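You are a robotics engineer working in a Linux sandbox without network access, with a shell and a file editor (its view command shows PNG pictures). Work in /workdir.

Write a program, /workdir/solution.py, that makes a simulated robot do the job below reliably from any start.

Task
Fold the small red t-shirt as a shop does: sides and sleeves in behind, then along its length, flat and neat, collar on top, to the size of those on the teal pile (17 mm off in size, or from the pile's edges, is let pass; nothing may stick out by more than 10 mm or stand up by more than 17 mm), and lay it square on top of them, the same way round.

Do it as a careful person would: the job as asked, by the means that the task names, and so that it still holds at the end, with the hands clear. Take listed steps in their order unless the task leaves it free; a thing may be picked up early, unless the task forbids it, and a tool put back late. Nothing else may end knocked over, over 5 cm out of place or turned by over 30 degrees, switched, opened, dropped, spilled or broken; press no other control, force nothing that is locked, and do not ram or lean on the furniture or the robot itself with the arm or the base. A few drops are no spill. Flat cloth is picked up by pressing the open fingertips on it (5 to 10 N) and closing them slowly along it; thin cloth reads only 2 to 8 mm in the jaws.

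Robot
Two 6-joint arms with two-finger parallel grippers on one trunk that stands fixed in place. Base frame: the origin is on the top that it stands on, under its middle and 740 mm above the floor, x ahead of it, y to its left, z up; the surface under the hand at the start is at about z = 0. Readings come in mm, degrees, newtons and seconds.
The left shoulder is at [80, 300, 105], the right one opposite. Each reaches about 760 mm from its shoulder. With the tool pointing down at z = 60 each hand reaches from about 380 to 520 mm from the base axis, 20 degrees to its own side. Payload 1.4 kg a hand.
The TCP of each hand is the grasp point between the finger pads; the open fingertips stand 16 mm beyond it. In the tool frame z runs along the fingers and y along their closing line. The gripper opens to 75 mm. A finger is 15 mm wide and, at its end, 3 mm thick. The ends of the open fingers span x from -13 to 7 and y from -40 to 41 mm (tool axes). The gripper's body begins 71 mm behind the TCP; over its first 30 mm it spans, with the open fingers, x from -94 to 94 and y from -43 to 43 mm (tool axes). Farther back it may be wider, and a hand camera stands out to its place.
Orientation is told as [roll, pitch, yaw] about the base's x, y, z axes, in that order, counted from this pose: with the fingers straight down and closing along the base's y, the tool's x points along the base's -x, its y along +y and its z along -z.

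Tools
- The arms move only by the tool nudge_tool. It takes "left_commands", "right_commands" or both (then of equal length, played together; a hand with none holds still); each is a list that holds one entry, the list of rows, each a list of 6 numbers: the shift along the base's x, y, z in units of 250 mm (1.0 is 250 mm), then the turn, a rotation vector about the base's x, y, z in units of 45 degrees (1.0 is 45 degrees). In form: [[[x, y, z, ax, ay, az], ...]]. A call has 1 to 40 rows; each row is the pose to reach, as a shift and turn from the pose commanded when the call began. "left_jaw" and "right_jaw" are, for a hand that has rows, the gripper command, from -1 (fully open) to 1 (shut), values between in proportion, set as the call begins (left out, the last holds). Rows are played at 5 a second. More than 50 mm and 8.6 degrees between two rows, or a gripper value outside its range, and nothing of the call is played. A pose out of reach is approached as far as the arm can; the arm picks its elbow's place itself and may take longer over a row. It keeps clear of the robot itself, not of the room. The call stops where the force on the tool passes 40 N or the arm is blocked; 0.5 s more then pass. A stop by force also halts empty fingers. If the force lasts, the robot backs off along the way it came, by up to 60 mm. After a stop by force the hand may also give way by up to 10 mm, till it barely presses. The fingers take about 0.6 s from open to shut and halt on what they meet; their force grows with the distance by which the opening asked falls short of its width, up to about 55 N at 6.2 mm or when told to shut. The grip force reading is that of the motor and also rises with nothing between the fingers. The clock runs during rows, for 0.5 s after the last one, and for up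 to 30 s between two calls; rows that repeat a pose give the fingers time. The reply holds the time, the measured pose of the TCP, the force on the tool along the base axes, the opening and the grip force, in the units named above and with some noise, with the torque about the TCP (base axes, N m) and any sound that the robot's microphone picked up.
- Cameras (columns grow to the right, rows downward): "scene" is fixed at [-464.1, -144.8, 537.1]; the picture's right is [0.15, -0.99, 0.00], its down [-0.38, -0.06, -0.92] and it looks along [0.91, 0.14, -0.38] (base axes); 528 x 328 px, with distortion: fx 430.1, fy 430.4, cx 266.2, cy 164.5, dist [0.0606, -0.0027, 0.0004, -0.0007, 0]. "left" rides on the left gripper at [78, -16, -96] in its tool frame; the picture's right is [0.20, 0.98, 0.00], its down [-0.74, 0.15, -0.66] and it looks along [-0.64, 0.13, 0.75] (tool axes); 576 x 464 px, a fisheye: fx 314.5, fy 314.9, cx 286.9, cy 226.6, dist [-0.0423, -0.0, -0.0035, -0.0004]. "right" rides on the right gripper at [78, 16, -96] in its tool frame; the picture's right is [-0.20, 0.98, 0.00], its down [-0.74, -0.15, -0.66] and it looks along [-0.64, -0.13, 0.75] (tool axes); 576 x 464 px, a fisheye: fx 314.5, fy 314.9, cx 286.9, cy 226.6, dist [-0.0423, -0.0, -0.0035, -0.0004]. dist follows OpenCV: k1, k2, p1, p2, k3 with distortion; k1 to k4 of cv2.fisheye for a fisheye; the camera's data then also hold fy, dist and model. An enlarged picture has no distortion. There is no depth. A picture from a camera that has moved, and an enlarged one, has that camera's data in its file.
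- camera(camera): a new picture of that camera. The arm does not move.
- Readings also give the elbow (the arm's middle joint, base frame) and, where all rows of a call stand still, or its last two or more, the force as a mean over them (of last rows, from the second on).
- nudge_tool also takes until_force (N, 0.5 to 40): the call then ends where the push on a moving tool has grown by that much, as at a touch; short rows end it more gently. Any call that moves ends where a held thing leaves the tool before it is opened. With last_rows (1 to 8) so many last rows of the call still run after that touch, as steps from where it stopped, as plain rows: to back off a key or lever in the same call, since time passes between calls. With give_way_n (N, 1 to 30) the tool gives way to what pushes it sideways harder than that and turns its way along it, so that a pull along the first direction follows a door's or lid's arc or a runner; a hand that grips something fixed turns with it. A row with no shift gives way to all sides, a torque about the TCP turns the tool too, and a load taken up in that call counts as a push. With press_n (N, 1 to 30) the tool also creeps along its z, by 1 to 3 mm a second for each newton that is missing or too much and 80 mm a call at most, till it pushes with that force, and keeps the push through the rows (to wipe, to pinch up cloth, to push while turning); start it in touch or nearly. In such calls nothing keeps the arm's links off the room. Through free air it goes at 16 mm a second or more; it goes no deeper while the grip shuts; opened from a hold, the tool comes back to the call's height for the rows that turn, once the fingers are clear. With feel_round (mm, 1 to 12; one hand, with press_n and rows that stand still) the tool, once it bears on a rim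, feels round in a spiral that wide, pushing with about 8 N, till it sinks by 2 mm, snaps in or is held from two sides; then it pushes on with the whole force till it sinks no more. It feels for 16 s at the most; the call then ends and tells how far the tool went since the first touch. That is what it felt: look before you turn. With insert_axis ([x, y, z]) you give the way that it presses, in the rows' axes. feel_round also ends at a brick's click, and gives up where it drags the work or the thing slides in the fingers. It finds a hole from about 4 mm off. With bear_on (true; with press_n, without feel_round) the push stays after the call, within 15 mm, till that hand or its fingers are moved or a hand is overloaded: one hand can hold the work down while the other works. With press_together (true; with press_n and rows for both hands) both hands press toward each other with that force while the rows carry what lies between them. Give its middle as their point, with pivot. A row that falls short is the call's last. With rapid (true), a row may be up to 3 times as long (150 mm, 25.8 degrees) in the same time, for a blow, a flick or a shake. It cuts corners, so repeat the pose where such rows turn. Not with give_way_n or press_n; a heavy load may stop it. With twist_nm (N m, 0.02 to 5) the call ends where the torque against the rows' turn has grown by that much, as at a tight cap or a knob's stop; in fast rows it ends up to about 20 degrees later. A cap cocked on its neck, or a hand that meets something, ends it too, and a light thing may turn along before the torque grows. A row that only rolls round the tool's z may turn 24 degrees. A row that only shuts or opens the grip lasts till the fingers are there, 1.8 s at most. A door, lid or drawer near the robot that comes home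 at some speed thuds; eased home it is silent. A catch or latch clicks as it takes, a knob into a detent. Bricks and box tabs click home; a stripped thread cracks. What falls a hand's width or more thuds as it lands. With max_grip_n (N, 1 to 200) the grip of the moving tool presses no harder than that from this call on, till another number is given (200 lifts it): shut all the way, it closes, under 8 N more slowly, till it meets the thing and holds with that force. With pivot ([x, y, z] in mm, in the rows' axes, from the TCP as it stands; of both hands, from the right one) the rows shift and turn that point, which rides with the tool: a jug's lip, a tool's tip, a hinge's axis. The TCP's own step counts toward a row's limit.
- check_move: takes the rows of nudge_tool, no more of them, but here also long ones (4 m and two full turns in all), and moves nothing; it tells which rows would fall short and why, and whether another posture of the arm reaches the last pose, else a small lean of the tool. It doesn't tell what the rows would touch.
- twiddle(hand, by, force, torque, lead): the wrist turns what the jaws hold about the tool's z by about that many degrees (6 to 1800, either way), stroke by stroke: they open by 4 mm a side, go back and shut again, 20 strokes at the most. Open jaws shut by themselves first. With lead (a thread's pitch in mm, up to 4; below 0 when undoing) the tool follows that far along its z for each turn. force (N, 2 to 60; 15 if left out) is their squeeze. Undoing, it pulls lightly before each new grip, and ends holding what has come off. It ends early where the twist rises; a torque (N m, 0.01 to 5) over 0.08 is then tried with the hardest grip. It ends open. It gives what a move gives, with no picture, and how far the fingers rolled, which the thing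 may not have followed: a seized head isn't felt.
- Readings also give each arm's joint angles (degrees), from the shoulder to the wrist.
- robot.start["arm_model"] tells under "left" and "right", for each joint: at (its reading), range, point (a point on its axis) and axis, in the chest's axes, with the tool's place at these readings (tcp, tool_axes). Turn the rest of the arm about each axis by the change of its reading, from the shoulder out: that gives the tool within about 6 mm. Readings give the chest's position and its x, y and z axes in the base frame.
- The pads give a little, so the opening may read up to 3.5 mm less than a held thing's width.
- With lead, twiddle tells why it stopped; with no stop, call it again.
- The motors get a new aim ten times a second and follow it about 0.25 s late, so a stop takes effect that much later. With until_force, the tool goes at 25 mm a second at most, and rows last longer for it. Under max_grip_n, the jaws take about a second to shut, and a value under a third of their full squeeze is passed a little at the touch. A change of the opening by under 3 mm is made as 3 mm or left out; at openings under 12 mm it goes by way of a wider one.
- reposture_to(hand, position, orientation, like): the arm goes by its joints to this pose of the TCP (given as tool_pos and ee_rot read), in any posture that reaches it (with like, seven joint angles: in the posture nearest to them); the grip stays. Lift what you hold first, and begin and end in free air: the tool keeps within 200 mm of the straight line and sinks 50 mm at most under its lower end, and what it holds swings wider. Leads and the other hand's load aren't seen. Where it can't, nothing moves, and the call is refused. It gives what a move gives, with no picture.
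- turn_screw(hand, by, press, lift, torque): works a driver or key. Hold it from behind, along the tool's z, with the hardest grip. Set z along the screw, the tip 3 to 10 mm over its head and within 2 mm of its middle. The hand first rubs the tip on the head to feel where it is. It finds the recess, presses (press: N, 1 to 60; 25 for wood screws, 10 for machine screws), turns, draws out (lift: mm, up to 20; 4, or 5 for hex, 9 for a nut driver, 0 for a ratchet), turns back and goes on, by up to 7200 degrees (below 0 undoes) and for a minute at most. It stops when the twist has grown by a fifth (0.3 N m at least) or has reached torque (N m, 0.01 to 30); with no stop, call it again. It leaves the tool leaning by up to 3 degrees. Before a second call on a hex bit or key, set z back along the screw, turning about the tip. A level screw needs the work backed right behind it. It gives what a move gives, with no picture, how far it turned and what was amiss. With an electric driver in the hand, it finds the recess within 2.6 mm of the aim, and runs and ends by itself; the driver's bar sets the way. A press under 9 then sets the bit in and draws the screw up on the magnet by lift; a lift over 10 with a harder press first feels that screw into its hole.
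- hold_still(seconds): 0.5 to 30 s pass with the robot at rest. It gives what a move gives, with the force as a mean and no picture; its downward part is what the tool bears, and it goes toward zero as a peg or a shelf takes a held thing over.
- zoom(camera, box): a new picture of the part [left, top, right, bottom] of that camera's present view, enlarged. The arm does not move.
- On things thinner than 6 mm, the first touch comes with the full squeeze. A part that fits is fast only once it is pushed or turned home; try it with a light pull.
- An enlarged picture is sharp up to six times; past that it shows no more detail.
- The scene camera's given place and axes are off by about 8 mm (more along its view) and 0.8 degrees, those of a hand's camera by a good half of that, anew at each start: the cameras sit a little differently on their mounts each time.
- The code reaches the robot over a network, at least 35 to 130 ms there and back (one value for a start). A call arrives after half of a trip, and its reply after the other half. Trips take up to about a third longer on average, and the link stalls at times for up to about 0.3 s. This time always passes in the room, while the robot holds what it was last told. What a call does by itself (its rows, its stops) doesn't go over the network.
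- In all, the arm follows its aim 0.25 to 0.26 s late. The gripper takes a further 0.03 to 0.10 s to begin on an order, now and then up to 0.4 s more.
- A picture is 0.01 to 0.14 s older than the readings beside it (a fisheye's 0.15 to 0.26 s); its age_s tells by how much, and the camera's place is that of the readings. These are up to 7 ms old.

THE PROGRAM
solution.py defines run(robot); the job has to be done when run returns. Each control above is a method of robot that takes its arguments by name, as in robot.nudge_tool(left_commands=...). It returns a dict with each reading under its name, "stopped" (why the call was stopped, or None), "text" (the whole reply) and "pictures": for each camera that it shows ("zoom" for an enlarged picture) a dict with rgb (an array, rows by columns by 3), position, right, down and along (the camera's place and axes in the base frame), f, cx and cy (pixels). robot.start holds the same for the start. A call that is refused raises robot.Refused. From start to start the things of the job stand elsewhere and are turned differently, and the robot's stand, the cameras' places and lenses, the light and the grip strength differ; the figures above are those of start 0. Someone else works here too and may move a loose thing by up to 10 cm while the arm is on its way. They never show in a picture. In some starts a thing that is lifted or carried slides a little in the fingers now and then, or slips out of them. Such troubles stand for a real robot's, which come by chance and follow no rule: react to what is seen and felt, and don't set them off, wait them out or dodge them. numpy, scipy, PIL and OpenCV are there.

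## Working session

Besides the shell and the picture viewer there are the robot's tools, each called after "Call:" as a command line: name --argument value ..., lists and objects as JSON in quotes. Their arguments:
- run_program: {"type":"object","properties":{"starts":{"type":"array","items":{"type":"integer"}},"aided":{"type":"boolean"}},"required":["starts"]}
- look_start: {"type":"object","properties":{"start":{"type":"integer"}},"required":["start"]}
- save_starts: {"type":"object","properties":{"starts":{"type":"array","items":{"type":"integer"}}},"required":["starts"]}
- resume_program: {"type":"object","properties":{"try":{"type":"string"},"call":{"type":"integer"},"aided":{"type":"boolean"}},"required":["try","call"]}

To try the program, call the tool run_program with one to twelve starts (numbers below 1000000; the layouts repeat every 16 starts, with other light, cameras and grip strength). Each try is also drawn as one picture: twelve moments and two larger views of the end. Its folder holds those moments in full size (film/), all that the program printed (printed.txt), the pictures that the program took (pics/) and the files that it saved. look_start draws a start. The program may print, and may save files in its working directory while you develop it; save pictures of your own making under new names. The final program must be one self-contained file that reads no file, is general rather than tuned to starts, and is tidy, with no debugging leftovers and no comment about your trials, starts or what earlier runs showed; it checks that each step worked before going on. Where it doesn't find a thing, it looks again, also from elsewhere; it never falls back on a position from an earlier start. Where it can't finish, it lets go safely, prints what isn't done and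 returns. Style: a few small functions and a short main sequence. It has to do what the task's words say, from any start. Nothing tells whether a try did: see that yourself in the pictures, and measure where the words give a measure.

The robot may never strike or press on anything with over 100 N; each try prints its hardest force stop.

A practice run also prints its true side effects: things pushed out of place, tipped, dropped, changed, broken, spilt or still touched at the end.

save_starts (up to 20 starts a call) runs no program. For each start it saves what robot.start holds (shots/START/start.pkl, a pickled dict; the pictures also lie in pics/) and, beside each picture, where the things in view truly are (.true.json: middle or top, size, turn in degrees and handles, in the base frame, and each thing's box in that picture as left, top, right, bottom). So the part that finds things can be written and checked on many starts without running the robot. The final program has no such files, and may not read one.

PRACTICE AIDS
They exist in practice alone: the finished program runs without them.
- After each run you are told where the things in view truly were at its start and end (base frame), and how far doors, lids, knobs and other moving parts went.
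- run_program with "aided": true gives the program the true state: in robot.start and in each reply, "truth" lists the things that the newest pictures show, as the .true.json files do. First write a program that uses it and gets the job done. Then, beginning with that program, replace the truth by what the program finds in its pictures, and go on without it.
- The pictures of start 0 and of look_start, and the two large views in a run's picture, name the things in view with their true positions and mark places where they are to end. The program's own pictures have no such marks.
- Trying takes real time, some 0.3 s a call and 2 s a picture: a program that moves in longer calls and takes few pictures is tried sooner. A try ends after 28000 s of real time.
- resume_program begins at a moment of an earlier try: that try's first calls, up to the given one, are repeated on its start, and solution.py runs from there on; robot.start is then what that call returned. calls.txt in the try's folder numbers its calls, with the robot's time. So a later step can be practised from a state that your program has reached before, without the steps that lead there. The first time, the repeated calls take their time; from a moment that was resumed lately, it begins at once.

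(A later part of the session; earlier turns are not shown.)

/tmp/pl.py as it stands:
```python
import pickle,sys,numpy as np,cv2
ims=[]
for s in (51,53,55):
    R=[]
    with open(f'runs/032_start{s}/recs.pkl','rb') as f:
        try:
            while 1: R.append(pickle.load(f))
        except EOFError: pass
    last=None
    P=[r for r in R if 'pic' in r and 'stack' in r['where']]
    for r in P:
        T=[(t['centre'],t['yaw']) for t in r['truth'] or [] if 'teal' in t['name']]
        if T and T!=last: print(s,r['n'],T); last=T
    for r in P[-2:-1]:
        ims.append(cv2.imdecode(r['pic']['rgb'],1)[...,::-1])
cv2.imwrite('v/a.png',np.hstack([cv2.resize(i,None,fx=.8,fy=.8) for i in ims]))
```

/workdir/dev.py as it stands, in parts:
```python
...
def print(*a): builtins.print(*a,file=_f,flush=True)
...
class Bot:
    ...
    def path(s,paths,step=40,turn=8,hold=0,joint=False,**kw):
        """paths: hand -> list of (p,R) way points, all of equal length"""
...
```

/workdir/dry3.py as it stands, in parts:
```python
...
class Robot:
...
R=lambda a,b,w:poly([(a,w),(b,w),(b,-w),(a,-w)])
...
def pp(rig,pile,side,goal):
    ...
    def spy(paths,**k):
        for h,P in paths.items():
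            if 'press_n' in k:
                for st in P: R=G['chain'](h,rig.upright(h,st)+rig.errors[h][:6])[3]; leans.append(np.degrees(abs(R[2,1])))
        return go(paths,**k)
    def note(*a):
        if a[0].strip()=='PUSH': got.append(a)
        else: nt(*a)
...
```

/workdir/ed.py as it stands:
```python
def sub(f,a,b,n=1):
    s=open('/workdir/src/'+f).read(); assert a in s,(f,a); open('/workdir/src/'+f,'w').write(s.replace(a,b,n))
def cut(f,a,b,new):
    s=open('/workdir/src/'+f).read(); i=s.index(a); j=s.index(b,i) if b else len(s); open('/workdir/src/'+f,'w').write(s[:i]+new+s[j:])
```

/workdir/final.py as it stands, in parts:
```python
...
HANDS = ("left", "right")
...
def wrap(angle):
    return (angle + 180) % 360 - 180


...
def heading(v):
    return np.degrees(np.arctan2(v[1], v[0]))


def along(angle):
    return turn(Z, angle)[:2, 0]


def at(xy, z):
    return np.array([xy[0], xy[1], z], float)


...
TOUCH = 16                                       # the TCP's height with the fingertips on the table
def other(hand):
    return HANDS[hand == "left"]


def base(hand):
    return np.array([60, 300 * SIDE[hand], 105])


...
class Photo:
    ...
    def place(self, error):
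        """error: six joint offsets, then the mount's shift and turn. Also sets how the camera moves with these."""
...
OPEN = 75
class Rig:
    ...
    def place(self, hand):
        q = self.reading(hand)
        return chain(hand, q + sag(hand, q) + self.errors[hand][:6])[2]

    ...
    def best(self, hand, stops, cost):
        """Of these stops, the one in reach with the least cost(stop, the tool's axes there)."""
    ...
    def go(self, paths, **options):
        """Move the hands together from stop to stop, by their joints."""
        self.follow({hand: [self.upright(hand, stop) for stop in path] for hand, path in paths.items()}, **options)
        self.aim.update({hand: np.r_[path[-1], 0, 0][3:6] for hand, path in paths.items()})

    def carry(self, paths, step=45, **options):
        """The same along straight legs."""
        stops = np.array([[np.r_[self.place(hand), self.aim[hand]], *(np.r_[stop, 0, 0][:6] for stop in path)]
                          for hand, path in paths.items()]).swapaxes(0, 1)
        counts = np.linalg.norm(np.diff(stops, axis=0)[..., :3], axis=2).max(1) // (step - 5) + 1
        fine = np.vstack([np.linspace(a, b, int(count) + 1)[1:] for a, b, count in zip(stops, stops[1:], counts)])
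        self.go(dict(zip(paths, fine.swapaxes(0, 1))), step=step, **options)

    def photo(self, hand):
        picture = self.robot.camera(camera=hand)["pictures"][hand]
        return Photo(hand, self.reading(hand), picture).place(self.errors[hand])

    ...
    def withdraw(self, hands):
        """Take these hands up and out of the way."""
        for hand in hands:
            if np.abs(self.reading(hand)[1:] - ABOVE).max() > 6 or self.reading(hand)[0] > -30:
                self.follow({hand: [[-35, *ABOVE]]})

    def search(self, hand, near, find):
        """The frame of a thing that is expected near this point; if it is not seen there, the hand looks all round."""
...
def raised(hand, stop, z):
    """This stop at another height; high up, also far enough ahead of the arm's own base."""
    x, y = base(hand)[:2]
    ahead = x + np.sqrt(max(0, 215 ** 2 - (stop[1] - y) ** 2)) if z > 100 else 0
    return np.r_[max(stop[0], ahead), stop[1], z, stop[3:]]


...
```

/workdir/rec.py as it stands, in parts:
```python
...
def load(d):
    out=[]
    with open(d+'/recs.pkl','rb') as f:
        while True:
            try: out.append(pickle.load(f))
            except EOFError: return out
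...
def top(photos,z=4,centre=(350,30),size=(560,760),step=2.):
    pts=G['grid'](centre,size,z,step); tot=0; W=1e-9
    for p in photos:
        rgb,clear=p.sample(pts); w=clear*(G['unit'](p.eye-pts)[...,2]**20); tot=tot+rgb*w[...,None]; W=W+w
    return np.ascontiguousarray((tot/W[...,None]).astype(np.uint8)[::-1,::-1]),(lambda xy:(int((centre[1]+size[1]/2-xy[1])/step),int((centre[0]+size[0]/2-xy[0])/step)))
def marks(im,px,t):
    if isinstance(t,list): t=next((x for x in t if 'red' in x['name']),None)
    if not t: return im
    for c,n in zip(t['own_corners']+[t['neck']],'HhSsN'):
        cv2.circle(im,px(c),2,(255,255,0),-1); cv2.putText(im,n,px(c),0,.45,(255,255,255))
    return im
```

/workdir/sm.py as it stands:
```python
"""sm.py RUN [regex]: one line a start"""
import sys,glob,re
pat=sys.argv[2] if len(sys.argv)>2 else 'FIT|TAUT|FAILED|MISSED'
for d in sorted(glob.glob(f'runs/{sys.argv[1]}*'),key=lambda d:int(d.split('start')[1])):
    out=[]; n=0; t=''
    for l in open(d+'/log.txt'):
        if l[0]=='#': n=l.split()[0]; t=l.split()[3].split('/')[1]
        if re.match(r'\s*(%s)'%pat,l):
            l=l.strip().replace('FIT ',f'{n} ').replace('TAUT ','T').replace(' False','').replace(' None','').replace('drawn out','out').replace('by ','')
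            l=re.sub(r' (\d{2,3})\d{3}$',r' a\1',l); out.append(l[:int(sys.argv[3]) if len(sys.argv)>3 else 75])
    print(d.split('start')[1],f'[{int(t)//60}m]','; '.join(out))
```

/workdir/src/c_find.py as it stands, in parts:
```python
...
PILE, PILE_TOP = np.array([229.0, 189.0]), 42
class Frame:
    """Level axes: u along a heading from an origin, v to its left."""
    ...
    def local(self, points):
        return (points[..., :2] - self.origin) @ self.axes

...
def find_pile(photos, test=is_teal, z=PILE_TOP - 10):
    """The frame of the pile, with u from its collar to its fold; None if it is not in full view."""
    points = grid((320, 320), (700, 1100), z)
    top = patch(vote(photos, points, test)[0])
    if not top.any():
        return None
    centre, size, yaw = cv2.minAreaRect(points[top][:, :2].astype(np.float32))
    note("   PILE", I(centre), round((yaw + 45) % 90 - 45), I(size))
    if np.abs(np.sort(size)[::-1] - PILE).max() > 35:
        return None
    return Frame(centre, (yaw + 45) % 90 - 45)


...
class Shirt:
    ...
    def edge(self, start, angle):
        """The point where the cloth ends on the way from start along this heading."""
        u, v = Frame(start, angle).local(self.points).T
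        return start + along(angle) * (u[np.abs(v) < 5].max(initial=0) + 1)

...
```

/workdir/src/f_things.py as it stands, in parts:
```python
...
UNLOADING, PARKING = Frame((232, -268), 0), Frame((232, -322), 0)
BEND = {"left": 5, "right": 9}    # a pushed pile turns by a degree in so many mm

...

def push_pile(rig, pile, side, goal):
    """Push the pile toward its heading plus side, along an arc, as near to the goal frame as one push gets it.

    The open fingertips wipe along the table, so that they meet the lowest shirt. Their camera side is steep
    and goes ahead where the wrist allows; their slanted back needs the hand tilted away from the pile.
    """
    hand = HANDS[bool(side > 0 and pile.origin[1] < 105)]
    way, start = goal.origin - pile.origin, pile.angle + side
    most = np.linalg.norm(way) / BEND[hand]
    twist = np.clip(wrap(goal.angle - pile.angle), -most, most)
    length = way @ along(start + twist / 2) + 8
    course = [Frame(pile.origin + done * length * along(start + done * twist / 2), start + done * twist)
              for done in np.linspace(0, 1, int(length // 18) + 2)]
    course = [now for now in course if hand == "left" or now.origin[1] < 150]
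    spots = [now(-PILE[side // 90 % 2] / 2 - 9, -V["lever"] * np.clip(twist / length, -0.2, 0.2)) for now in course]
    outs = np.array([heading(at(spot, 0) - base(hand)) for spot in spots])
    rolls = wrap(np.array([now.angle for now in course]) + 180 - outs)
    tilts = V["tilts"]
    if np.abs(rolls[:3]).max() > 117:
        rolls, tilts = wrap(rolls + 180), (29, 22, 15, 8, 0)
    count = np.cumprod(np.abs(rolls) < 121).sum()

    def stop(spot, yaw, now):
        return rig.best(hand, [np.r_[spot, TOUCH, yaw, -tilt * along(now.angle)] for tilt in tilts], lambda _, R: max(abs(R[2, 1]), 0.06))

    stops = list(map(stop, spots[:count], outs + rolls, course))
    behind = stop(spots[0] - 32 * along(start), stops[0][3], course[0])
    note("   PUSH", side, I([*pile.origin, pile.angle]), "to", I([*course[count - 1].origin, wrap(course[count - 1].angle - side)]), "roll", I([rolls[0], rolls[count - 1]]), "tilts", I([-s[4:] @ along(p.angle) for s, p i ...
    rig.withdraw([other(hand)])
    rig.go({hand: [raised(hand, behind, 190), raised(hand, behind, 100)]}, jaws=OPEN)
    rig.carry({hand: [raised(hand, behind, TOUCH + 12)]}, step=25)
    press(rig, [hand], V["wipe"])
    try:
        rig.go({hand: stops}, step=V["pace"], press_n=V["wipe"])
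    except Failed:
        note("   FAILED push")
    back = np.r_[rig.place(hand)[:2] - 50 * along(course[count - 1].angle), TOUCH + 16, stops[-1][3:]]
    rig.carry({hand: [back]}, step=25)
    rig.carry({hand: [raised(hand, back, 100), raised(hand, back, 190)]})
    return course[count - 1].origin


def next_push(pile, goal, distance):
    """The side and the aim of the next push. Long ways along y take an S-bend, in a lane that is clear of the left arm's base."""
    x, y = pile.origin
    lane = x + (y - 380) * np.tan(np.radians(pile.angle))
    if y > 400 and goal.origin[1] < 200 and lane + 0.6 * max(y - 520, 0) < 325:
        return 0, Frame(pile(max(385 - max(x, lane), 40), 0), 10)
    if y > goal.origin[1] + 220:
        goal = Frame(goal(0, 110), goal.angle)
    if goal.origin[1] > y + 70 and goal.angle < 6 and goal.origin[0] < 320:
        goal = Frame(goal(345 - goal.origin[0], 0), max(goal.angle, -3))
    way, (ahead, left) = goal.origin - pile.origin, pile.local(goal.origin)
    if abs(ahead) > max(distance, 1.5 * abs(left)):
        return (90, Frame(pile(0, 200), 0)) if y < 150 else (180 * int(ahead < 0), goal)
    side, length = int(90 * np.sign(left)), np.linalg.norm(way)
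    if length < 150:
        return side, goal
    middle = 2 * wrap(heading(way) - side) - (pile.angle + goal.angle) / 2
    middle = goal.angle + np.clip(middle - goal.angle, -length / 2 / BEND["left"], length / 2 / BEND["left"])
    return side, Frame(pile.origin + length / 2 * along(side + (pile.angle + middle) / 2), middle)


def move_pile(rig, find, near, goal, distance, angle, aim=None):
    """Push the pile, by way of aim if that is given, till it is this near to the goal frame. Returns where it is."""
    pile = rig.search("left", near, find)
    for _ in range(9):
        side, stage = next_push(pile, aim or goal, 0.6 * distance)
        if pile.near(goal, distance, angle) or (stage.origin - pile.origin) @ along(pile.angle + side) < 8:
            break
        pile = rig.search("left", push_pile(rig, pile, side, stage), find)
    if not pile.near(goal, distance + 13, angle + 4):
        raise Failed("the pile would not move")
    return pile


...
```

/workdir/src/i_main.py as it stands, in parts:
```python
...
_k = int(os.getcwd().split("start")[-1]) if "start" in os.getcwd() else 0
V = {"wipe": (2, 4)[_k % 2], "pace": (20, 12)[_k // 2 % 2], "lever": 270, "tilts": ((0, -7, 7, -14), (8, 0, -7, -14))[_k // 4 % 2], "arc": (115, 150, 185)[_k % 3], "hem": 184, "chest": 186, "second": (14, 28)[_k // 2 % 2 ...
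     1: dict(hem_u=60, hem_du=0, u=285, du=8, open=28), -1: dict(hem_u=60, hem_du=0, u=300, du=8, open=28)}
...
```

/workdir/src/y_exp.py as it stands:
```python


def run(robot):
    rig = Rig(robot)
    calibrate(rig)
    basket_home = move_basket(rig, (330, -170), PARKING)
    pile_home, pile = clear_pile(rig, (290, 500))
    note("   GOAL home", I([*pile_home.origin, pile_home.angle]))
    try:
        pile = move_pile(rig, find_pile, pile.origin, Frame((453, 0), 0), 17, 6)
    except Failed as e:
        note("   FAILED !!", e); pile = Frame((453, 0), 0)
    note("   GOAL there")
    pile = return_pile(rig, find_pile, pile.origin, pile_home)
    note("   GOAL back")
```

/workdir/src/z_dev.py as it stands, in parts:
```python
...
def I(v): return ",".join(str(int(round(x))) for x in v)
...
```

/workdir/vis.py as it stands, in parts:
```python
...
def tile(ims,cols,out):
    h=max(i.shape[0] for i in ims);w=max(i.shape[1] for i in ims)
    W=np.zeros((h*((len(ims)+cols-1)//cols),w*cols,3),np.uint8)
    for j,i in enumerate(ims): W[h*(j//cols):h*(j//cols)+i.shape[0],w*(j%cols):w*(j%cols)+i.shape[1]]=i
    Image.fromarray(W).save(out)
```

```bash
cd /workdir; python3 pl.py 034 81 84 88 89 93 95 | grep -v '^z ->' | sed 's/roll //; s/top-low //' | cut -c1-150
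```

```text
== 81
  90 284,374,-32 to 322,464,-14 -111,-114 t0,0 z 28 16 27 -> 309,448 -12 182,214 [-2, -6] 4
  GOAL home 284,374,-32
  0 309,447,-12 to 392,440,3 -59,-19 t29,29 z 25 19(F-11,2,8) 30 -> 381,437 0 182,218 [9, 1] 6
  -90 381,437,0 to 419,266,25 50,106 t0,0,0 z 26 18 25 -> 424,287 32 215,192 [4, -6] 4
  -90 424,287,32 to 462,198,14 106,103 t0,0 z 27 15 21 -> 454,208 16 211,191 [7, -1] 2
  -90 454,208,16 to 465,97,-5 103,98 t0,0 z 26 14 25 -> 462,115 -3 188,210 [4, -4] 0
  -90 462,115,-3 to 460,-8,0 99,117 t0,0 z 31 15 21 -> 469,4 -2 192,205 
  GOAL there
  90 473,5,1 to 451,144,16 -113,-112 t0,7,0 z 20 19 19 -> 472,127 7 210,189 
  90 472,127,7 to 435,261,23 -52,-51 t-14,-7,0   FAILED push
z 28 15 19 -> 467,214 11 210,188 
  90 467,214,11 to 443,313,16 -56,-63 t0,0 z 31 17 19 -> 472,278 8 210,187 
  90 472,278,8 to 457,360,12 -67,-73 t0,0 z 31 16 20 -> 475,332 8 208,187 [3, 6] 11
  180 475,332,8 to 274,350,-18 6,-14 t0,0,0,0   FAILED push
z 26 23! 26(F-12,0,-2) -> 413,322 0 180,230 
  180 413,322,0 to 271,344,-18 1,-13 t0,0,0   FAILED push
z 26(F-11,0,-2) 27! 27(F-10,1,-2) -> 412,318 0 180,232 [-65, 4] 1
  180 412,318,0 to 270,340,-18 2,-13 t0,0,0   FAILED push
z 28 31! 23(F11,0,2) -> 415,312 4 258,181 [-70, -2] 4
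  180 415,312,4 to 270,330,-18 6,-10 t0,0,0   FAILED push
z 26 34! 24(F-11,2,-1) -> 406,303 4 288,187 [-82, -7] 6
  EXC Failed('find_pile sees nothing') ['run:1213', 'run:1164'
== 84
  GOAL home 205,534,-23
  0 203,533,-24 to 299,507,-6 68,118 t8,8 z 27 22 30 -> 292,506 -7 187,217 [4, -15] 3
  0 292,506,-7 to 392,508,10 -66,-23 t29,29 z 29 20 36 -> 385,506 11 221,188 [11, 0] 5
  -90 385,506,11 to 430,302,14 55,88 t8,8,8,8 z 30 16 32 -> 430,313 18 216,187 [10, 2] 3
  -90 430,313,18 to 451,205,4 89,93 t8,8 z 29 14 29 -> 446,215 7 215,188 [9, 2] 2
  -90 446,215,7 to 453,100,0 94,103 t8,8 z 26 14 29 -> 453,111 3 214,190 [8, 0] 2
  -90 453,111,3 to 455,-8,0 105,117 t8,8 z 27 15 26 -> 454,8 -1 188,214 
  GOAL there
  90 454,7,-1 to 438,148,14 63,64 t29,29,29 z 27 17 27 -> 445,154 9 215,184 [8, 9] -1
  90 445,154,9 to 382,337,29 -52,-55 t-7,8,8 z 26 14 28 -> 384,309 27 216,186 [3, -7] 0
  90 384,309,27 to 348,414,11 -47,-80 t8,8 z 29 18 31 -> 361,401 6 216,183 [7, 2] 0
  90 361,401,6 to 357,519,-3 -83,-116 t8,8   FAILED push
z 29 17! 32 -> 362,410 3 215,182 [9, 0] 0
  90 362,410,3 to 362,519,-3 -88,-115 t8,8   FAILED push
z 29 17! 31 -> 362,412 2 217,184 [8, 0] -1
  90 362,412,2 to 363,519,-3 -89,-115 t8,8 z 27 18 28 -> 368,503 -5 180,217 [6, -8] 0
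  180 368,503,-5 to 196,525,-9 -28,-47 t0,8,8 z 27 17 27 -> 229,522 -7 182,218 
  180 229,522,-7 to 196,527,-9 -40,-46 t8 z 28 17 24 -> 225,522 -7 182,217 
  GOAL back
== 88
  GOAL home 199,625,22
  -90 198,623,21 to 352,372,43 32,100 t0,0,0,0,0 z 29 18 30 -> 349,382 -43 220,187 [-8, -4] 1
  0 349,382,-43 to 540,306,0 -82,8 t29,29,29,29 z 26 19 34 -> 509,324 7 192,225 [0, -4] 2
  -90 509,324,7 to 500,206,-15 81,75 t-14,-7 z 24 14 19(F10,0,2) -> 511,208 -9 225,192 [-2, -13] 2
  -90 511,208,-9 to 480,96,-22 80,82 t-7,-7 z 24 14 17 -> 481,94 -15 227,194 
  -90 481,94,-15 to 468,-10,0 89,119 t0,0 z 28 16 24 -> 468,-16 -5 220,194 
  90 468,-16,-5 to 469,7,-2 62,63 t29 z 31 14 22 -> 477,33 -6 217,191 
  -90 477,33,-6 to 475,-9,0 106,119 t0 z 28 15 21 -> 471,-9 -5 219,192 
  90 471,-9,-5 to 479,147,-1 61,50 t29,29,29 z 29 15 21 -> 487,173 -2 217,186 [10, -7] 1
  -90 487,173,-2 to 471,78,-18 91,88 t0,0 z 29 15 22(F-10,0,-2) -> 482,72 -14 221,189 
  FAILED !! the pile would not move
  GOAL there
  90 479,74,-11 to 488,142,-3 47,50 t29,29 z 31 19 15 -> 505,168 -13 218,189 [9, -8] 0
  90 505,168,-13 to 438,437,42 -76,-59 t-14,-14,-14,-14,-7 z 28 12 17 -> 448,441 31 187,219 [9, -9] 0
  90 448,441,31 to 341,563,51 -67,-69 t0,0,0 z 27 14 30 -> 346,586 38 188,218 [6, -8] 0
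  90 346,586,38 to 296,653,35 -82,-97 t0,0 z 28 17 24 -> 293,664 33 194,216 [4, -7] 0
  180 293,664,33 to 195,615,20 -16,-31 t-14,0 z 18 17 21 -> 238,656 14 187,221 [12, 5] -2
  180 238,656,14 to 186,640,20 -41,-40 t-14,0 z 24 17 22 -> 232,652 15 187,219 [9, 6] -2
  180 232,652,15 to 187,638,20 -40,-40 t-7 z 29 16 21 -> 230,650 15 186,219 [9, 7] -2
  180 230,650,15 to 187,637,20 -40,-40 t-7 z 25(F-7,-10,-2) 17 20 -> 229,650 15 186,219 [9, 7] -2
  180 229,650,15 to 187,636,20 -40,-40 t-7 z 22 17 20 -> 227,649 15 187,220 [9, 6] -2
  GOAL back
== 89
  GOAL home 289,492,-26
  0 289,492,-26 to 337,473,-16 90,116 t0 z 29 19 26 -> 330,472 -21 183,219 [1, -6] 3
  0 330,472,-21 to 390,456,-10 -72,-43 t29,29 z 28 22 33 -> 387,452 -11 186,224 [10, -12] 4
  -90 387,452,-11 to 407,271,24 37,104 t0,0,0 z 24 20 23 -> 440,311 35 217,189 [5, -5] 2
  -90 440,311,35 to 485,215,15 106,101 t0,0 z 29 12 22 -> 470,233 15 215,190 [8, 0] 0
  -90 470,233,15 to 486,106,0 100,101 t0,0,0 z 28 13 25 -> 482,121 1 214,189 [9, -1] 0
  -90 482,121,1 to 483,-8,0 101,116 t0,0,0 z 27 14 20 -> 484,8 -1 191,215 
  90 484,8,-1 to 486,147,0 63,51 t29,29,29 z 28 15 26 -> 497,144 -3 184,217 
  -90 497,144,-3 to 484,62,-15 93,92 t0,-14 z 27 14 20(F-11,2,-1) -> 487,86 -13 186,221 
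  -90 487,86,-13 to 477,-11,0 92,118 t0,0 z 29 16 21 -> 484,1 5 217,193 
  FAILED !! the pile would not move
  GOAL there
  90 483,-1,3 to 458,135,18 -111,-109 t0,7,7   FAILED push
z 22 20! 28(F10,4,2) -> 473,115 13 216,191 [11, 4] 0
  90 473,115,13 to 393,300,34 -46,-46 t-14,-7,0,0   FAILED push
  EXC Failed('the left arm stopped short of [549. 137.  38.]')
== 93
  GOAL home 342,496,-4
  -90 344,496,-4 to 397,295,33 35,111 t8,8,8,8 z 26 19 30 -> 401,308 38 221,185 [-4, -2] 4
  -90 401,308,38 to 452,211,18 107,104 t8,8 z 27 16 27 -> 445,223 20 218,185 [-1, 1] 2
  -90 445,223,20 to 466,104,0 105,102 t8,8 z 28 15 25 -> 464,112 1 215,183 [-4, 0] 0
  -90 464,112,1 to 466,-8,0 103,117 t8,8 z 27 16 24 -> 461,0 -2 186,214 
  GOAL there
  90 461,0,-2 to 450,140,11 63,63 t29,29,29 z 28 20 14 -> 460,144 7 215,183 [-1, 6] 0
  90 460,144,7 to 402,329,28 -53,-55 t-14,0,8 z 25 15 22 -> 409,286 25 220,185 [-4, -5] 0
  90 409,286,25 to 366,396,18 -48,-71 t8,8 z 28 18 25 -> 385,376 14 219,187 [-1, 2] 0
  90 385,376,14 to 356,508,10 -71,-98 t8,8,8 z 28 17 26 -> 370,490 7 219,183 [-2, 1] 0
  180 370,490,7 to 336,485,10 -21,-20 t0   FAILED push
z 33 11 13 -> 370,490 7 219,183 [-2, 1] 0
  180 370,490,7 to 336,484,10 -21,-20 t0   FAILED push
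z 32 13(F12,2,4) 15 -> 371,488 6 218,182 [-2, 1] 0
  180 371,488,6 to 336,483,10 -23,-21 t-7   FAILED push
z 30 14(F13,0,6) 15 -> 372,489 7 218,184 [-2, 1] 0
  180 372,489,7 to 336,484,10 -21,-20 t-7   FAILED push
  EXC Failed('the left arm stopped short of [583. 523.  33.]')
== 95
  GOAL home 339,586,-11
  -90 339,586,-11 to 386,338,33 22,99 t0,8,8,8 z 22 19 27 -> 401,370 36 214,188 [1, 0] 7
  -90 401,370,36 to 454,240,9 96,92 t8,8,8 z 27 12 28 -> 445,251 9 212,188 [3, 4] 4
  -90 445,251,9 to 458,102,0 91,103 t8,8,8 z 28 13 25 -> 456,114 1 210,187 [-1, 0] 1
  -90 456,114,1 to 457,-8,0 103,117 t8,8 z 27 13 20 -> 455,13 -1 188,212 
  GOAL there
  90 454,13,-1 to 446,136,8 62,60 t29,29 z 28 15 22 -> 457,133 4 212,183 [1, 7] 0
  90 457,133,4 to 395,367,26 -54,-62 t-7,0,8,8 z 24 14 21 -> 398,330 23 216,188 [-4, -4] 1
  90 398,330,23 to 356,463,13 -56,-87 t8,8,8 z 28 16 27 -> 376,445 10 214,182 [0, 2] 0
  90 376,445,10 to 358,596,3 -87,-120 t8,8,8 z 28 15 27 -> 364,583 6 213,180 [0, 0] 0
  GOAL back
```

```bash
cd /workdir; python3 - <<'E'
import re,glob,numpy as np
D=[]
for d in sorted(glob.glob('runs/034*')):
    L=open(d+'/log.txt').read().split('\n'); tilt=0
    for a,b in zip(L,L[1:]):
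        m=re.search(r'PUSH.*tilts (-?\d+)',a)
        if m: tilt=int(m[1])
        m=re.search(r'push_pile/press n=4 \| (.) (-?\d+),(-?\d+),(\d+) (\S+)',a)
        if m and 'press' not in b:
            x,y,z=map(int,m.groups()[1:4]); r=np.hypot(x-60,y-(300 if m[1]=='l' else -300))
            D.append((int(d[-2:]),m[1]=='l',r,z,tilt))
D=np.array(D,float)
for lo,hi in((150,280),(280,340),(340,400),(400,450),(450,500),(500,600)):
    for name,sel in(('lead',D[:,4]<10),('trail',D[:,4]>10)):
        k=sel&(D[:,2]>=lo)&(D[:,2]<hi)
        if k.any(): print(lo,hi,name,k.sum(),np.percentile(D[k,3],[0,10,50,90,100]))
k=(D[:,4]<10)&(D[:,2]<520)&(D[:,1]>0); c=np.polyfit(D[k,2],D[k,3],1); print(c)
for s in np.unique(D[:,0]):
    kk=k&(D[:,0]==s); e=D[kk,3]-np.polyval(c,D[kk,2]); print(int(s),kk.sum(),e.mean().round(1),e.std().round(1),end='; ')
E
grep -h -B3 -A2 'FAILED push' runs/034_start93/log.txt | cut -c1-220 | head -8
```

```text
150 280 lead 7 [17.  18.2 22.  23.  23. ]
150 280 trail 10 [19.  19.  22.  22.1 23. ]
280 340 lead 11 [14. 14. 16. 16. 17.]
340 400 lead 36 [12. 13. 14. 16. 18.]
400 450 lead 23 [12. 13. 14. 19. 19.]
400 450 trail 4 [13.  13.3 14.5 19.9 22. ]
450 500 lead 10 [11.  11.  12.5 16.  16. ]
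450 500 trail 9 [14.  14.  14.  22.4 24. ]
500 600 lead 30 [12.  13.  16.5 19.  20. ]
[-1.38354268e-02  2.06924838e+01]
80 7 -0.2 2.5; 81 7 -0.3 1.2; 83 7 -1.1 1.7; 84 12 0.0 2.2; 86 7 -0.2 3.0; 87 10 1.1 1.9; 88 8 -0.2 2.5; 89 7 -1.6 1.6; 92 10 1.0 2.0; 93 6 1.0 1.4; 94 9 0.9 2.8; 95 6 -1.7 1.4; #179 t=304 real 2/675 return_pile/move_pile/push_pile/press n=4 | l 528,538,13 0,-16,7 F-3,-2,2 w75.0 g0 
#180 t=306 real 2/677 return_pile/move_pile/push_pile/press n=4 | l 528,538,13 1,-16,7 F-3,0,4 w75.0 g0 
#181 t=307 real 2/679 return_pile/move_pile/push_pile n=5 | l 516,540,11 1,-12,9 F2,-3,3 w74.8 g0 
   FAILED push
#182 t=309 real 2/680 return_pile/move_pile/push_pile n=3 | l 517,540,13 3,-12,12 F-8,-5,-2 w75.0 g0 
#183 t=310 real 2/682 return_pile/move_pile/push_pile n=6 | l 553,551,181 13,-38,6 F-7,-2,-4 w75.0 g0 
--
#193 t=330 real 2/710 return_pile/move_pile/push_pile/press n=4 | l 524,534,13 0,-15,6 F-1,0,3 w75.0 g0 
```

```bash
cd /workdir
cat > /tmp/e1.py <<'E'
from ed import *
cut('f_things.py','def push_pile','def next_push','''def push_pile(rig, pile, side, goal):
    """Push the pile toward its heading plus side, along an arc, as near to the goal frame as one push gets it.

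    The open fingertips go just above the table, to meet the lowest shirt, with their steep camera side ahead where the wrist allows.
    """
    hand = HANDS[bool(side > 0 and pile.origin[1] < 100)]
    way, start = goal.origin - pile.origin, pile.angle + side
    twist = np.clip(wrap(goal.angle - pile.angle), -np.linalg.norm(way) / BEND, np.linalg.norm(way) / BEND)
    length = way @ along(start + twist / 2)
    course = [Frame(pile.origin + done * length * along(start + done * twist / 2), start + done * twist)
              for done in np.linspace(0, 1, int(length // 18) + 2)]
    spots = [now(-PILE[side // 90 % 2] / 2 - 9, -V["lever"] * twist / np.linalg.norm(way)) for now in course]
    outs = np.array([heading(at(spot, 0) - base(hand)) for spot in spots])
    rolls, tilts, gap = wrap(np.array([now.angle for now in course]) + 180 - outs), (0, 7, -7, 14, -14), V["gap"]
    if hand == "right":
        rolls = np.clip(rolls % 360 - 360, -115, 0)
    elif np.abs(rolls[:3]).max() > 119:
        rolls, tilts = wrap(rolls + 180), (22, 15, 8, 0)
    count = np.cumprod(np.abs(rolls) < 122).sum()

    def stop(spot, yaw, now):
        z = gap + np.interp(np.linalg.norm(spot - base(hand)[:2]), (240, 320, 400), (TOUCH + 4, TOUCH, TOUCH - 2))
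        return rig.best(hand, [np.r_[spot, z, yaw, -tilt * along(now.angle)] for tilt in tilts], lambda _, R: max(abs(R[2, 1]), 0.07))

    stops = list(map(stop, spots[:count], outs + rolls, course))
    behind = [stop(spots[0] - back * along(start), stops[0][3], course[0]) for back in (36, 26, 12)]
    note("   PUSH", side, I([*pile.origin, pile.angle]), "to", I([*course[count - 1].origin, wrap(course[count - 1].angle - side)]), "roll", I([rolls[0], rolls[count - 1]]), "tilts", I([-s[4:] @ along(p.angle) for s, p in zip(stops, course)][::4]))
    rig.withdraw([other(hand)])
    rig.go({hand: [raised(hand, behind[0], 190), raised(hand, behind[0], 100)]}, jaws=OPEN)
    rig.carry({hand: [raised(hand, behind[0], behind[0][2] + 6)]}, step=25)
    with suppress(Failed):
        for leg in [behind[1:]] + [stops[k:k + 3] for k in range(0, count, 3)]:
            rig.go({hand: leg})
    back = np.r_[rig.place(hand)[:2] - 45 * along(course[count - 1].angle), TOUCH + 14, rig.aim[hand]]
    rig.carry({hand: [back]}, step=25)
    rig.carry({hand: [raised(hand, back, 100), raised(hand, back, 190)]})
    return course[count - 1].origin


''')
cut('f_things.py','    way, (ahead, left) = goal','def move_pile','''    way, (ahead, left) = goal.origin - pile.origin, pile.local(goal.origin)
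    if y < 100 and (way[1] > 40 or abs(ahead) > max(distance, 1.5 * abs(left))):
        return 90, Frame((x - 20, 145), 17)
    if abs(ahead) > max(distance, 1.5 * abs(left)):
        return 180 * int(ahead < 0), goal
    side, length = int(90 * np.sign(left)), np.linalg.norm(way)
    if length < 150:
        return side, goal
    middle = np.clip(2 * wrap(heading(way) - side) - (pile.angle + goal.angle) / 2, -20, 32)
    middle = goal.angle + np.clip(middle - goal.angle, -length / 2 / BEND, length / 2 / BEND)
    return side, Frame(pile.origin + length / 2 * along(side + (pile.angle + middle) / 2), middle)


''')
sub('f_things.py','BEND = {"left": 5, "right": 9} ','BEND = 5 ')
sub('c_find.py','''round((yaw + 45) % 90 - 45)''','''round((yaw + 40) % 90 - 40)''')
sub('c_find.py','''Frame(centre, (yaw + 45) % 90 - 45)''','''Frame(centre, (yaw + 40) % 90 - 40)''')
sub('i_main.py','"wipe": (2, 4)[_k % 2], "pace": (20, 12)[_k // 2 % 2], "lever": 270, "tilts": ((0, -7, 7, -14), (8, 0, -7, -14))[_k // 4 % 2],','"gap": (5, 7)[_k % 2], "lever": (200, 250)[_k // 4 % 2],')
sub('y_exp.py','Frame((453, 0), 0), 17, 6','Frame((446, 0), 0), 17, 6')
s=open('/workdir/dry3.py').read().replace("if 'press_n' in k:","if len(k)==0:"); open('/workdir/dry3.py','w').write(s)
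E
PYTHONPATH=. python3 /tmp/e1.py; ./build.sh
for l in 0 1 2 3 4 5 6 7 8 9 10 11 12 13 14 15; do (echo "    L$l"; PILE=1 python3 dry3.py 8 $l | grep -v '!!low\|pole' | uniq | cut -c5-150) > /tmp/d$l.txt & [ $((l%2)) = 1 ] && wait; done; cat /tmp/d{1,8}.txt; grep -l 'EXC\|FAILED\|limit\|gap' /tmp/d*.txt; cat /tmp/d{0,2,3,4,5,6,7,9,10,11,12,13,14,15}.txt | grep  'side [6-9]$\|side ..$\|-14,\|-14 side\|22,\|22 side'|grep 'tilts.*\(-14\|22\)\|side [6-9]' | cut -c1-90; for l in 0 2 3 4 5 6 7 9 10 11 12 13 14 15; do echo $l $(wc -l < /tmp/d$l.txt) $(tail -1 /tmp/d$l.txt|cut -c1-36); done
```

```text
    L1
 90 290,379,-29 to 320,459,-12 roll -111,-112 tilts 0,0 side 1
 0 320,459,-12 to 384,453,1 roll -60,-28 tilts 22,22 side 1
 -90 384,453,1 to 416,281,20 roll 51,97 tilts 0,0,0 side 1
 -90 416,281,20 to 438,197,10 roll 96,99 tilts 0,0 side 1
 -90 438,197,10 to 446,99,-1 roll 100,103 tilts 0,0 side 1
 -90 446,99,-1 to 446,0,0 roll 103,117 tilts 0,0 side 1
 90 446,0,0 to 424,145,17 roll -115,-113 tilts 0,0,7 side 4
 90 424,145,17 to 386,256,20 roll -41,-49 tilts 0,0 side 3
 90 386,256,20 to 369,369,-3 roll -45,-86 tilts 0,0 side 1
 180 369,369,-3 to 290,381,-15 roll -7,-18 tilts 0,0 side 0
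    L8
 -90 214,612,18 to 331,361,32 roll 33,87 tilts 0,0,0,0,0 side 1
 -90 331,361,32 to 400,241,28 roll 87,111 tilts 0,0,0 side 1
 -90 400,241,28 to 433,107,0 roll 109,102 tilts 0,0,0 side 1
 -90 433,107,0 to 433,0,0 roll 104,118 tilts 0,0 side 1
 90 433,0,0 to 412,145,17 roll -115,-114 tilts 0,0,0 side 4
 90 412,145,17 to 316,380,27 roll -40,-61 tilts 0,0,0,0 side 2
 90 316,380,27 to 261,494,24 roll -60,-88 tilts 0,0,0 side 1
 90 261,494,24 to 214,612,20 roll -88,-119 tilts 0,0,0 side 1
 0 254,532,17 to 336,552,10 roll -54,-48 tilts 22,22 side 1
 0 309,508,-4 to 384,512,10 roll -60,-27 tilts 22,22 side 1
 0 317,529,-3 to 384,533,10 roll -59,-30 tilts 22,22 side 1
 0 295,471,-5 to 384,475,10 roll -59,-20 tilts 22,22 side 1
 0 282,559,6 to 365,571,10 roll -61,-42 tilts 22,22 side 1
 0 309,472,-13 to 384,465,2 roll -66,-28 tilts 22,22 side 1
0 9 90 296,460,23 to 255,566,20 roll -8
2 10 90 294,434,24 to 254,532,20 roll -7
3 9 90 381,376,5 to 376,454,2 roll -80,
4 12 180 343,509,-3 to 212,524,-10 roll
5 10 90 339,432,14 to 317,529,11 roll -8
6 9 90 395,500,8 to 366,617,20 roll -97
7 12 180 345,478,-3 to 229,484,-3 roll -
9 11 180 344,481,-3 to 292,488,-12 roll
10 9 90 379,413,7 to 366,503,9 roll -85,
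11 10 90 319,456,20 to 282,559,20 roll -8
12 12 180 343,473,-3 to 244,486,-13 roll
13 9 90 357,395,12 to 342,481,8 roll -77
14 10 90 340,402,6 to 342,480,-8 roll -83
15 9 90 369,472,4 to 363,583,2 roll -98,
```

```bash
cd /workdir; cat story.py | head -40; python3 sm.py 032 'FIT|TAUT|FAILED|MISSED|EXC' 42
```

```text
"""story.py RUN FILTER size start...: one row of top views per start (FILTER: regex on where)"""
from rec import *
import re
def story(d,pat,sz,scenes=False,close=False,view=((350,10),(600,600))):
    R=load(d); ims=[]; i=0; name=d.split('start')[1]
    while i<len(R):
        r=R[i]; i+=1
        if 'where' not in r: continue
        ok=re.search(pat,r['where'])
        if 'scene' in r and scenes and ok:
            im=scene(r); im=cv2.resize(im[:,100:428],(sz,sz)); cv2.putText(im,str(r['n']),(2,12),0,.45,(255,255,0)); ims.append(im)
        elif 'close' in r and close and ok:
            im=cv2.resize(cv2.imdecode(r['close'],1)[90:390,138:438],(sz,sz)); cv2.putText(im,f"{name}:{r['n']} {r['hand'][0]} {r['tag']}",(2,12),0,.45,(255,255,0)); ims.append(im)
        elif 'pic' in r and 'calib' not in r['where'] and 'basket' not in r['where']:
            g=[r]
            while i<len(R) and 'pic' in R[i] and R[i]['where']==r['where'] and (R[i]['n']==g[-1]['n']+1 or 'pile' in r['where']): g.append(R[i]); i+=1
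            if not ok: continue
            c,size,z=*view,5
            if 'take_out' in r['where']: c,size,z=(232,-330),(320,320),12
            if 'pile' in r['where']: c,size,z=np.load('v/piles.npy')[int(name)%16][:2],(420,420),45
            im,px=top([photo(x) for x in g],z=z,centre=c,size=size,step=size[0]/sz); marks(im,px,r['truth'] or g[-1]['truth'])
            j=i
            if j<len(R) and 'grips' in R[j]:
                for h,(spot,yaw) in R[j]['grips'].items():
                    cv2.line(im,px(spot-18*G['along'](yaw+90)),px(spot+18*G['along'](yaw+90)),(0,255,0) if h=='left' else (0,200,255),2)
            cv2.putText(im,f"{name}:{r['n']}",(2,12),0,.45,(0,0,0)); ims.append(im)
    return ims
if __name__=='__main__':
    run,pat,sz=sys.argv[1:4]; o=os.environ.get('O','')
    S=[story(sorted(glob.glob(f'runs/{run}_*start{s}'))[-1],pat,int(sz),'s' in o,'c' in o) for s in sys.argv[4:]]; n=min(max(map(len,S)),1800//int(sz))
    vis.tile([x for s in S for x in s+[np.zeros((9,9,3),np.uint8)]*(-len(s)%n)],n,os.environ.get('F','v/a.png'))
44 [8m] MISSED; EXC Failed('stopped in row 2 (right hand):
45 [51m] MISSED; MISSED; #116 out 0.3 a52; T479 499; #134 tips 0.22 320,61,-156 a68; T311 334; #156 hem 0.32 274,-182,73 a129; T525 548; #174 tips 0.25 a86; T478 501; #191 tips 0.34 435,24,-169 a100; T286 303; #212 hem 0.81 131,13,-3 a142; EXC Failed('the left arm stopped short of 
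46 [37m] #92 out 0.25 True a61; T507 528; #111 tips 0.17 a66; T514 532; #130 tips 0.36 441,9,-172 a97; T291 308; #152 hem 0.86 135,17,-5 a140; EXC Failed('the left arm stopped short of 
47 [51m] #92 out 0.21 a47; T527 548; #112 tips 0.19 a74; T483 504; #131 tips 0.33 406,59,-161 a93; T282 301; #152 hem 0.81 127,9,-2 a141; T289 310; #173 hem 0.37 a115; #188 out 0.3 a54; T410 431; #205 tips 0.33 350,-103,157 a85; MISSED; #217 tips 0.33 349,-103,158 a86; MISSED; #229 tips 0.32 351,-103,158 a85; MISSED; FAILED the fingers keep missing the cloth; #243 stuck 0.34 349,-105,157 a84; FAILED stopped in row 2 (right hand): the ; #251 stuck 0.33 347,-108,156 a84; MISSED; #261 stuck 0.33 347,-107,156 a84; FAILED stopped in row 2 (right hand): the ; EXC Failed('the shirt would not lie flat')
48 [28m] MISSED; MISSED; #116 out 0.24 a55; MISSED; #127 out 0.24 a54; T457 476; #146 tips 0.21 277,-135,129 a80; T561 583; FAILED the right hand does not reach [ 141; EXC Failed('the right hand does not reach 
49 [29m] #101 out 0.16 a39; T467 490; #120 tips 0.18 302,139,-135 a74; MISSED; #130 tips 0.17 306,133,-137 a75; T481 499; FAILED the right arm stopped short of [ 17; EXC Failed('the right arm stopped short of
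50 [55m] MISSED; #104 out 0.25 True a64; T529 550; #122 tips 0.23 a69; T430 449; #139 tips 0.32 441,45,-171 a102; T303 320; #161 hem 0.61 143,-3,-4 a130; T299 320; #182 hem 0.66 139,-15,3 a133; T308 328; #203 hem 0.63 135,-7,5 a127; T298 316; #224 hem 0.54 135,-3,4 a125; #239 out 0.22 a44; T490 512; #257 tips 0.24 a84; MISSED; #269 tips 0.25 a84; T470 491; EXC Failed('the shirt would not lie flat')
51 [54m] #91 out 0.3 a50; T475 493; #110 tips 0.2 a75; T440 460; #130 tips 0.42 448,22,-174 True a105; T294 312; #151 hem 0.85 131,-7,3 a138; EXC Failed('stopped in row 7 (left hand): 
52 [52m] #79 out 0.32 a48; T403 427; #95 tips 0.26 a111; MISSED; #105 tips 0.27 a111; T467 485; #126 tips 0.24 True a100; T492 511; #143 tips 0.36 452,33,-169 a98; T291 313; #164 hem 0.81 131,5,4 True a136; #178 out 0.29 a53; T426 448; #195 tips 0.27 350,-16,165 True a78; T287 310; #216 hem 0.52 143,1,5 a121; T301 320; FAILED the right arm stopped short of [ 15; EXC Failed('the right arm stopped short of
53 [67m] #92 out 0.23 a51; T542 561; #111 tips 0.19 a71; T398 421; #127 tips 0.27 a70; T477 500; #146 tips 0.18 a47; T434 454; #166 tips 0.31 380,55,-153 a80; T292 307; #188 hem 0.75 135,21,-6 a139; T272 293; #209 hem 0.75 155,-3,3 a135; T284 305; #230 hem 0.86 147,5,2 a140; EXC Failed('stopped in row 6 (left hand): 
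54 [61m] #91 out 0.23 a42; T519 542; #109 tips 0.17 324,117,-136 a66; T492 514; #135 hem 0.33 472,-13,165 True a94; T281 301; #156 hem 0.49 135,5,-4 a120; MISSED; #168 hem 0.43 a117; MISSED; #179 hem 0.44 a117; T498 521; #196 tips 0.28 a64; #211 out 0.22 a53; T534 553; FAILED stopped in row 28 (right hand): the; #237 out 0.13 a13; FAILED the arms would meet; #240 stuck 0.14 a15; #255 out 0.19 a36; MISSED; #265 out 0.2 a34; MISSED; #275 out 0.19 a34; MISSED; FAILED the fingers keep missing the cloth; EXC Failed('the shirt would not lie flat')
55 [55m] #92 out 0.29 a54; T425 448; #108 tips 0.25 a97; T428 448; #125 tips 0.33 460,22,-177 True a108; T291 313; #146 hem 0.75 143,13,0 a137; T276 298; #167 hem 0.7 155,5,0 a133; T281 300; #188 hem 0.79 151,9,-2 a136; EXC Failed('the left arm stopped short of 
```

```bash
cd /workdir; cat > /tmp/hv.py <<'E'
import sys; sys.path.insert(0,'/workdir')
from story import *
W={45:[212],46:[152],47:[152,173],50:[161,182,203,224],51:[151],52:[164,216],53:[188,209,230],54:[156],55:[146,167,188]}
out=[]
for s,ns in W.items():
    d=f'runs/032_start{s}'; R=load(d)
    for n in ns:
        g=[r for r in R if 'pic' in r and n<r['n']<=n+2]
        im,px=top([photo(x) for x in g],z=5,centre=(340,0),size=(520,520),step=520/250); marks(im,px,g[0]['truth'] or g[-1]['truth'])
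        cv2.putText(im,f"{s}:{n}",(2,12),0,.45,(0,0,0)); out.append(im)
vis.tile(out,6,'v/a.png')
E
python3 /tmp/hv.py
```

```text
(no output)
```

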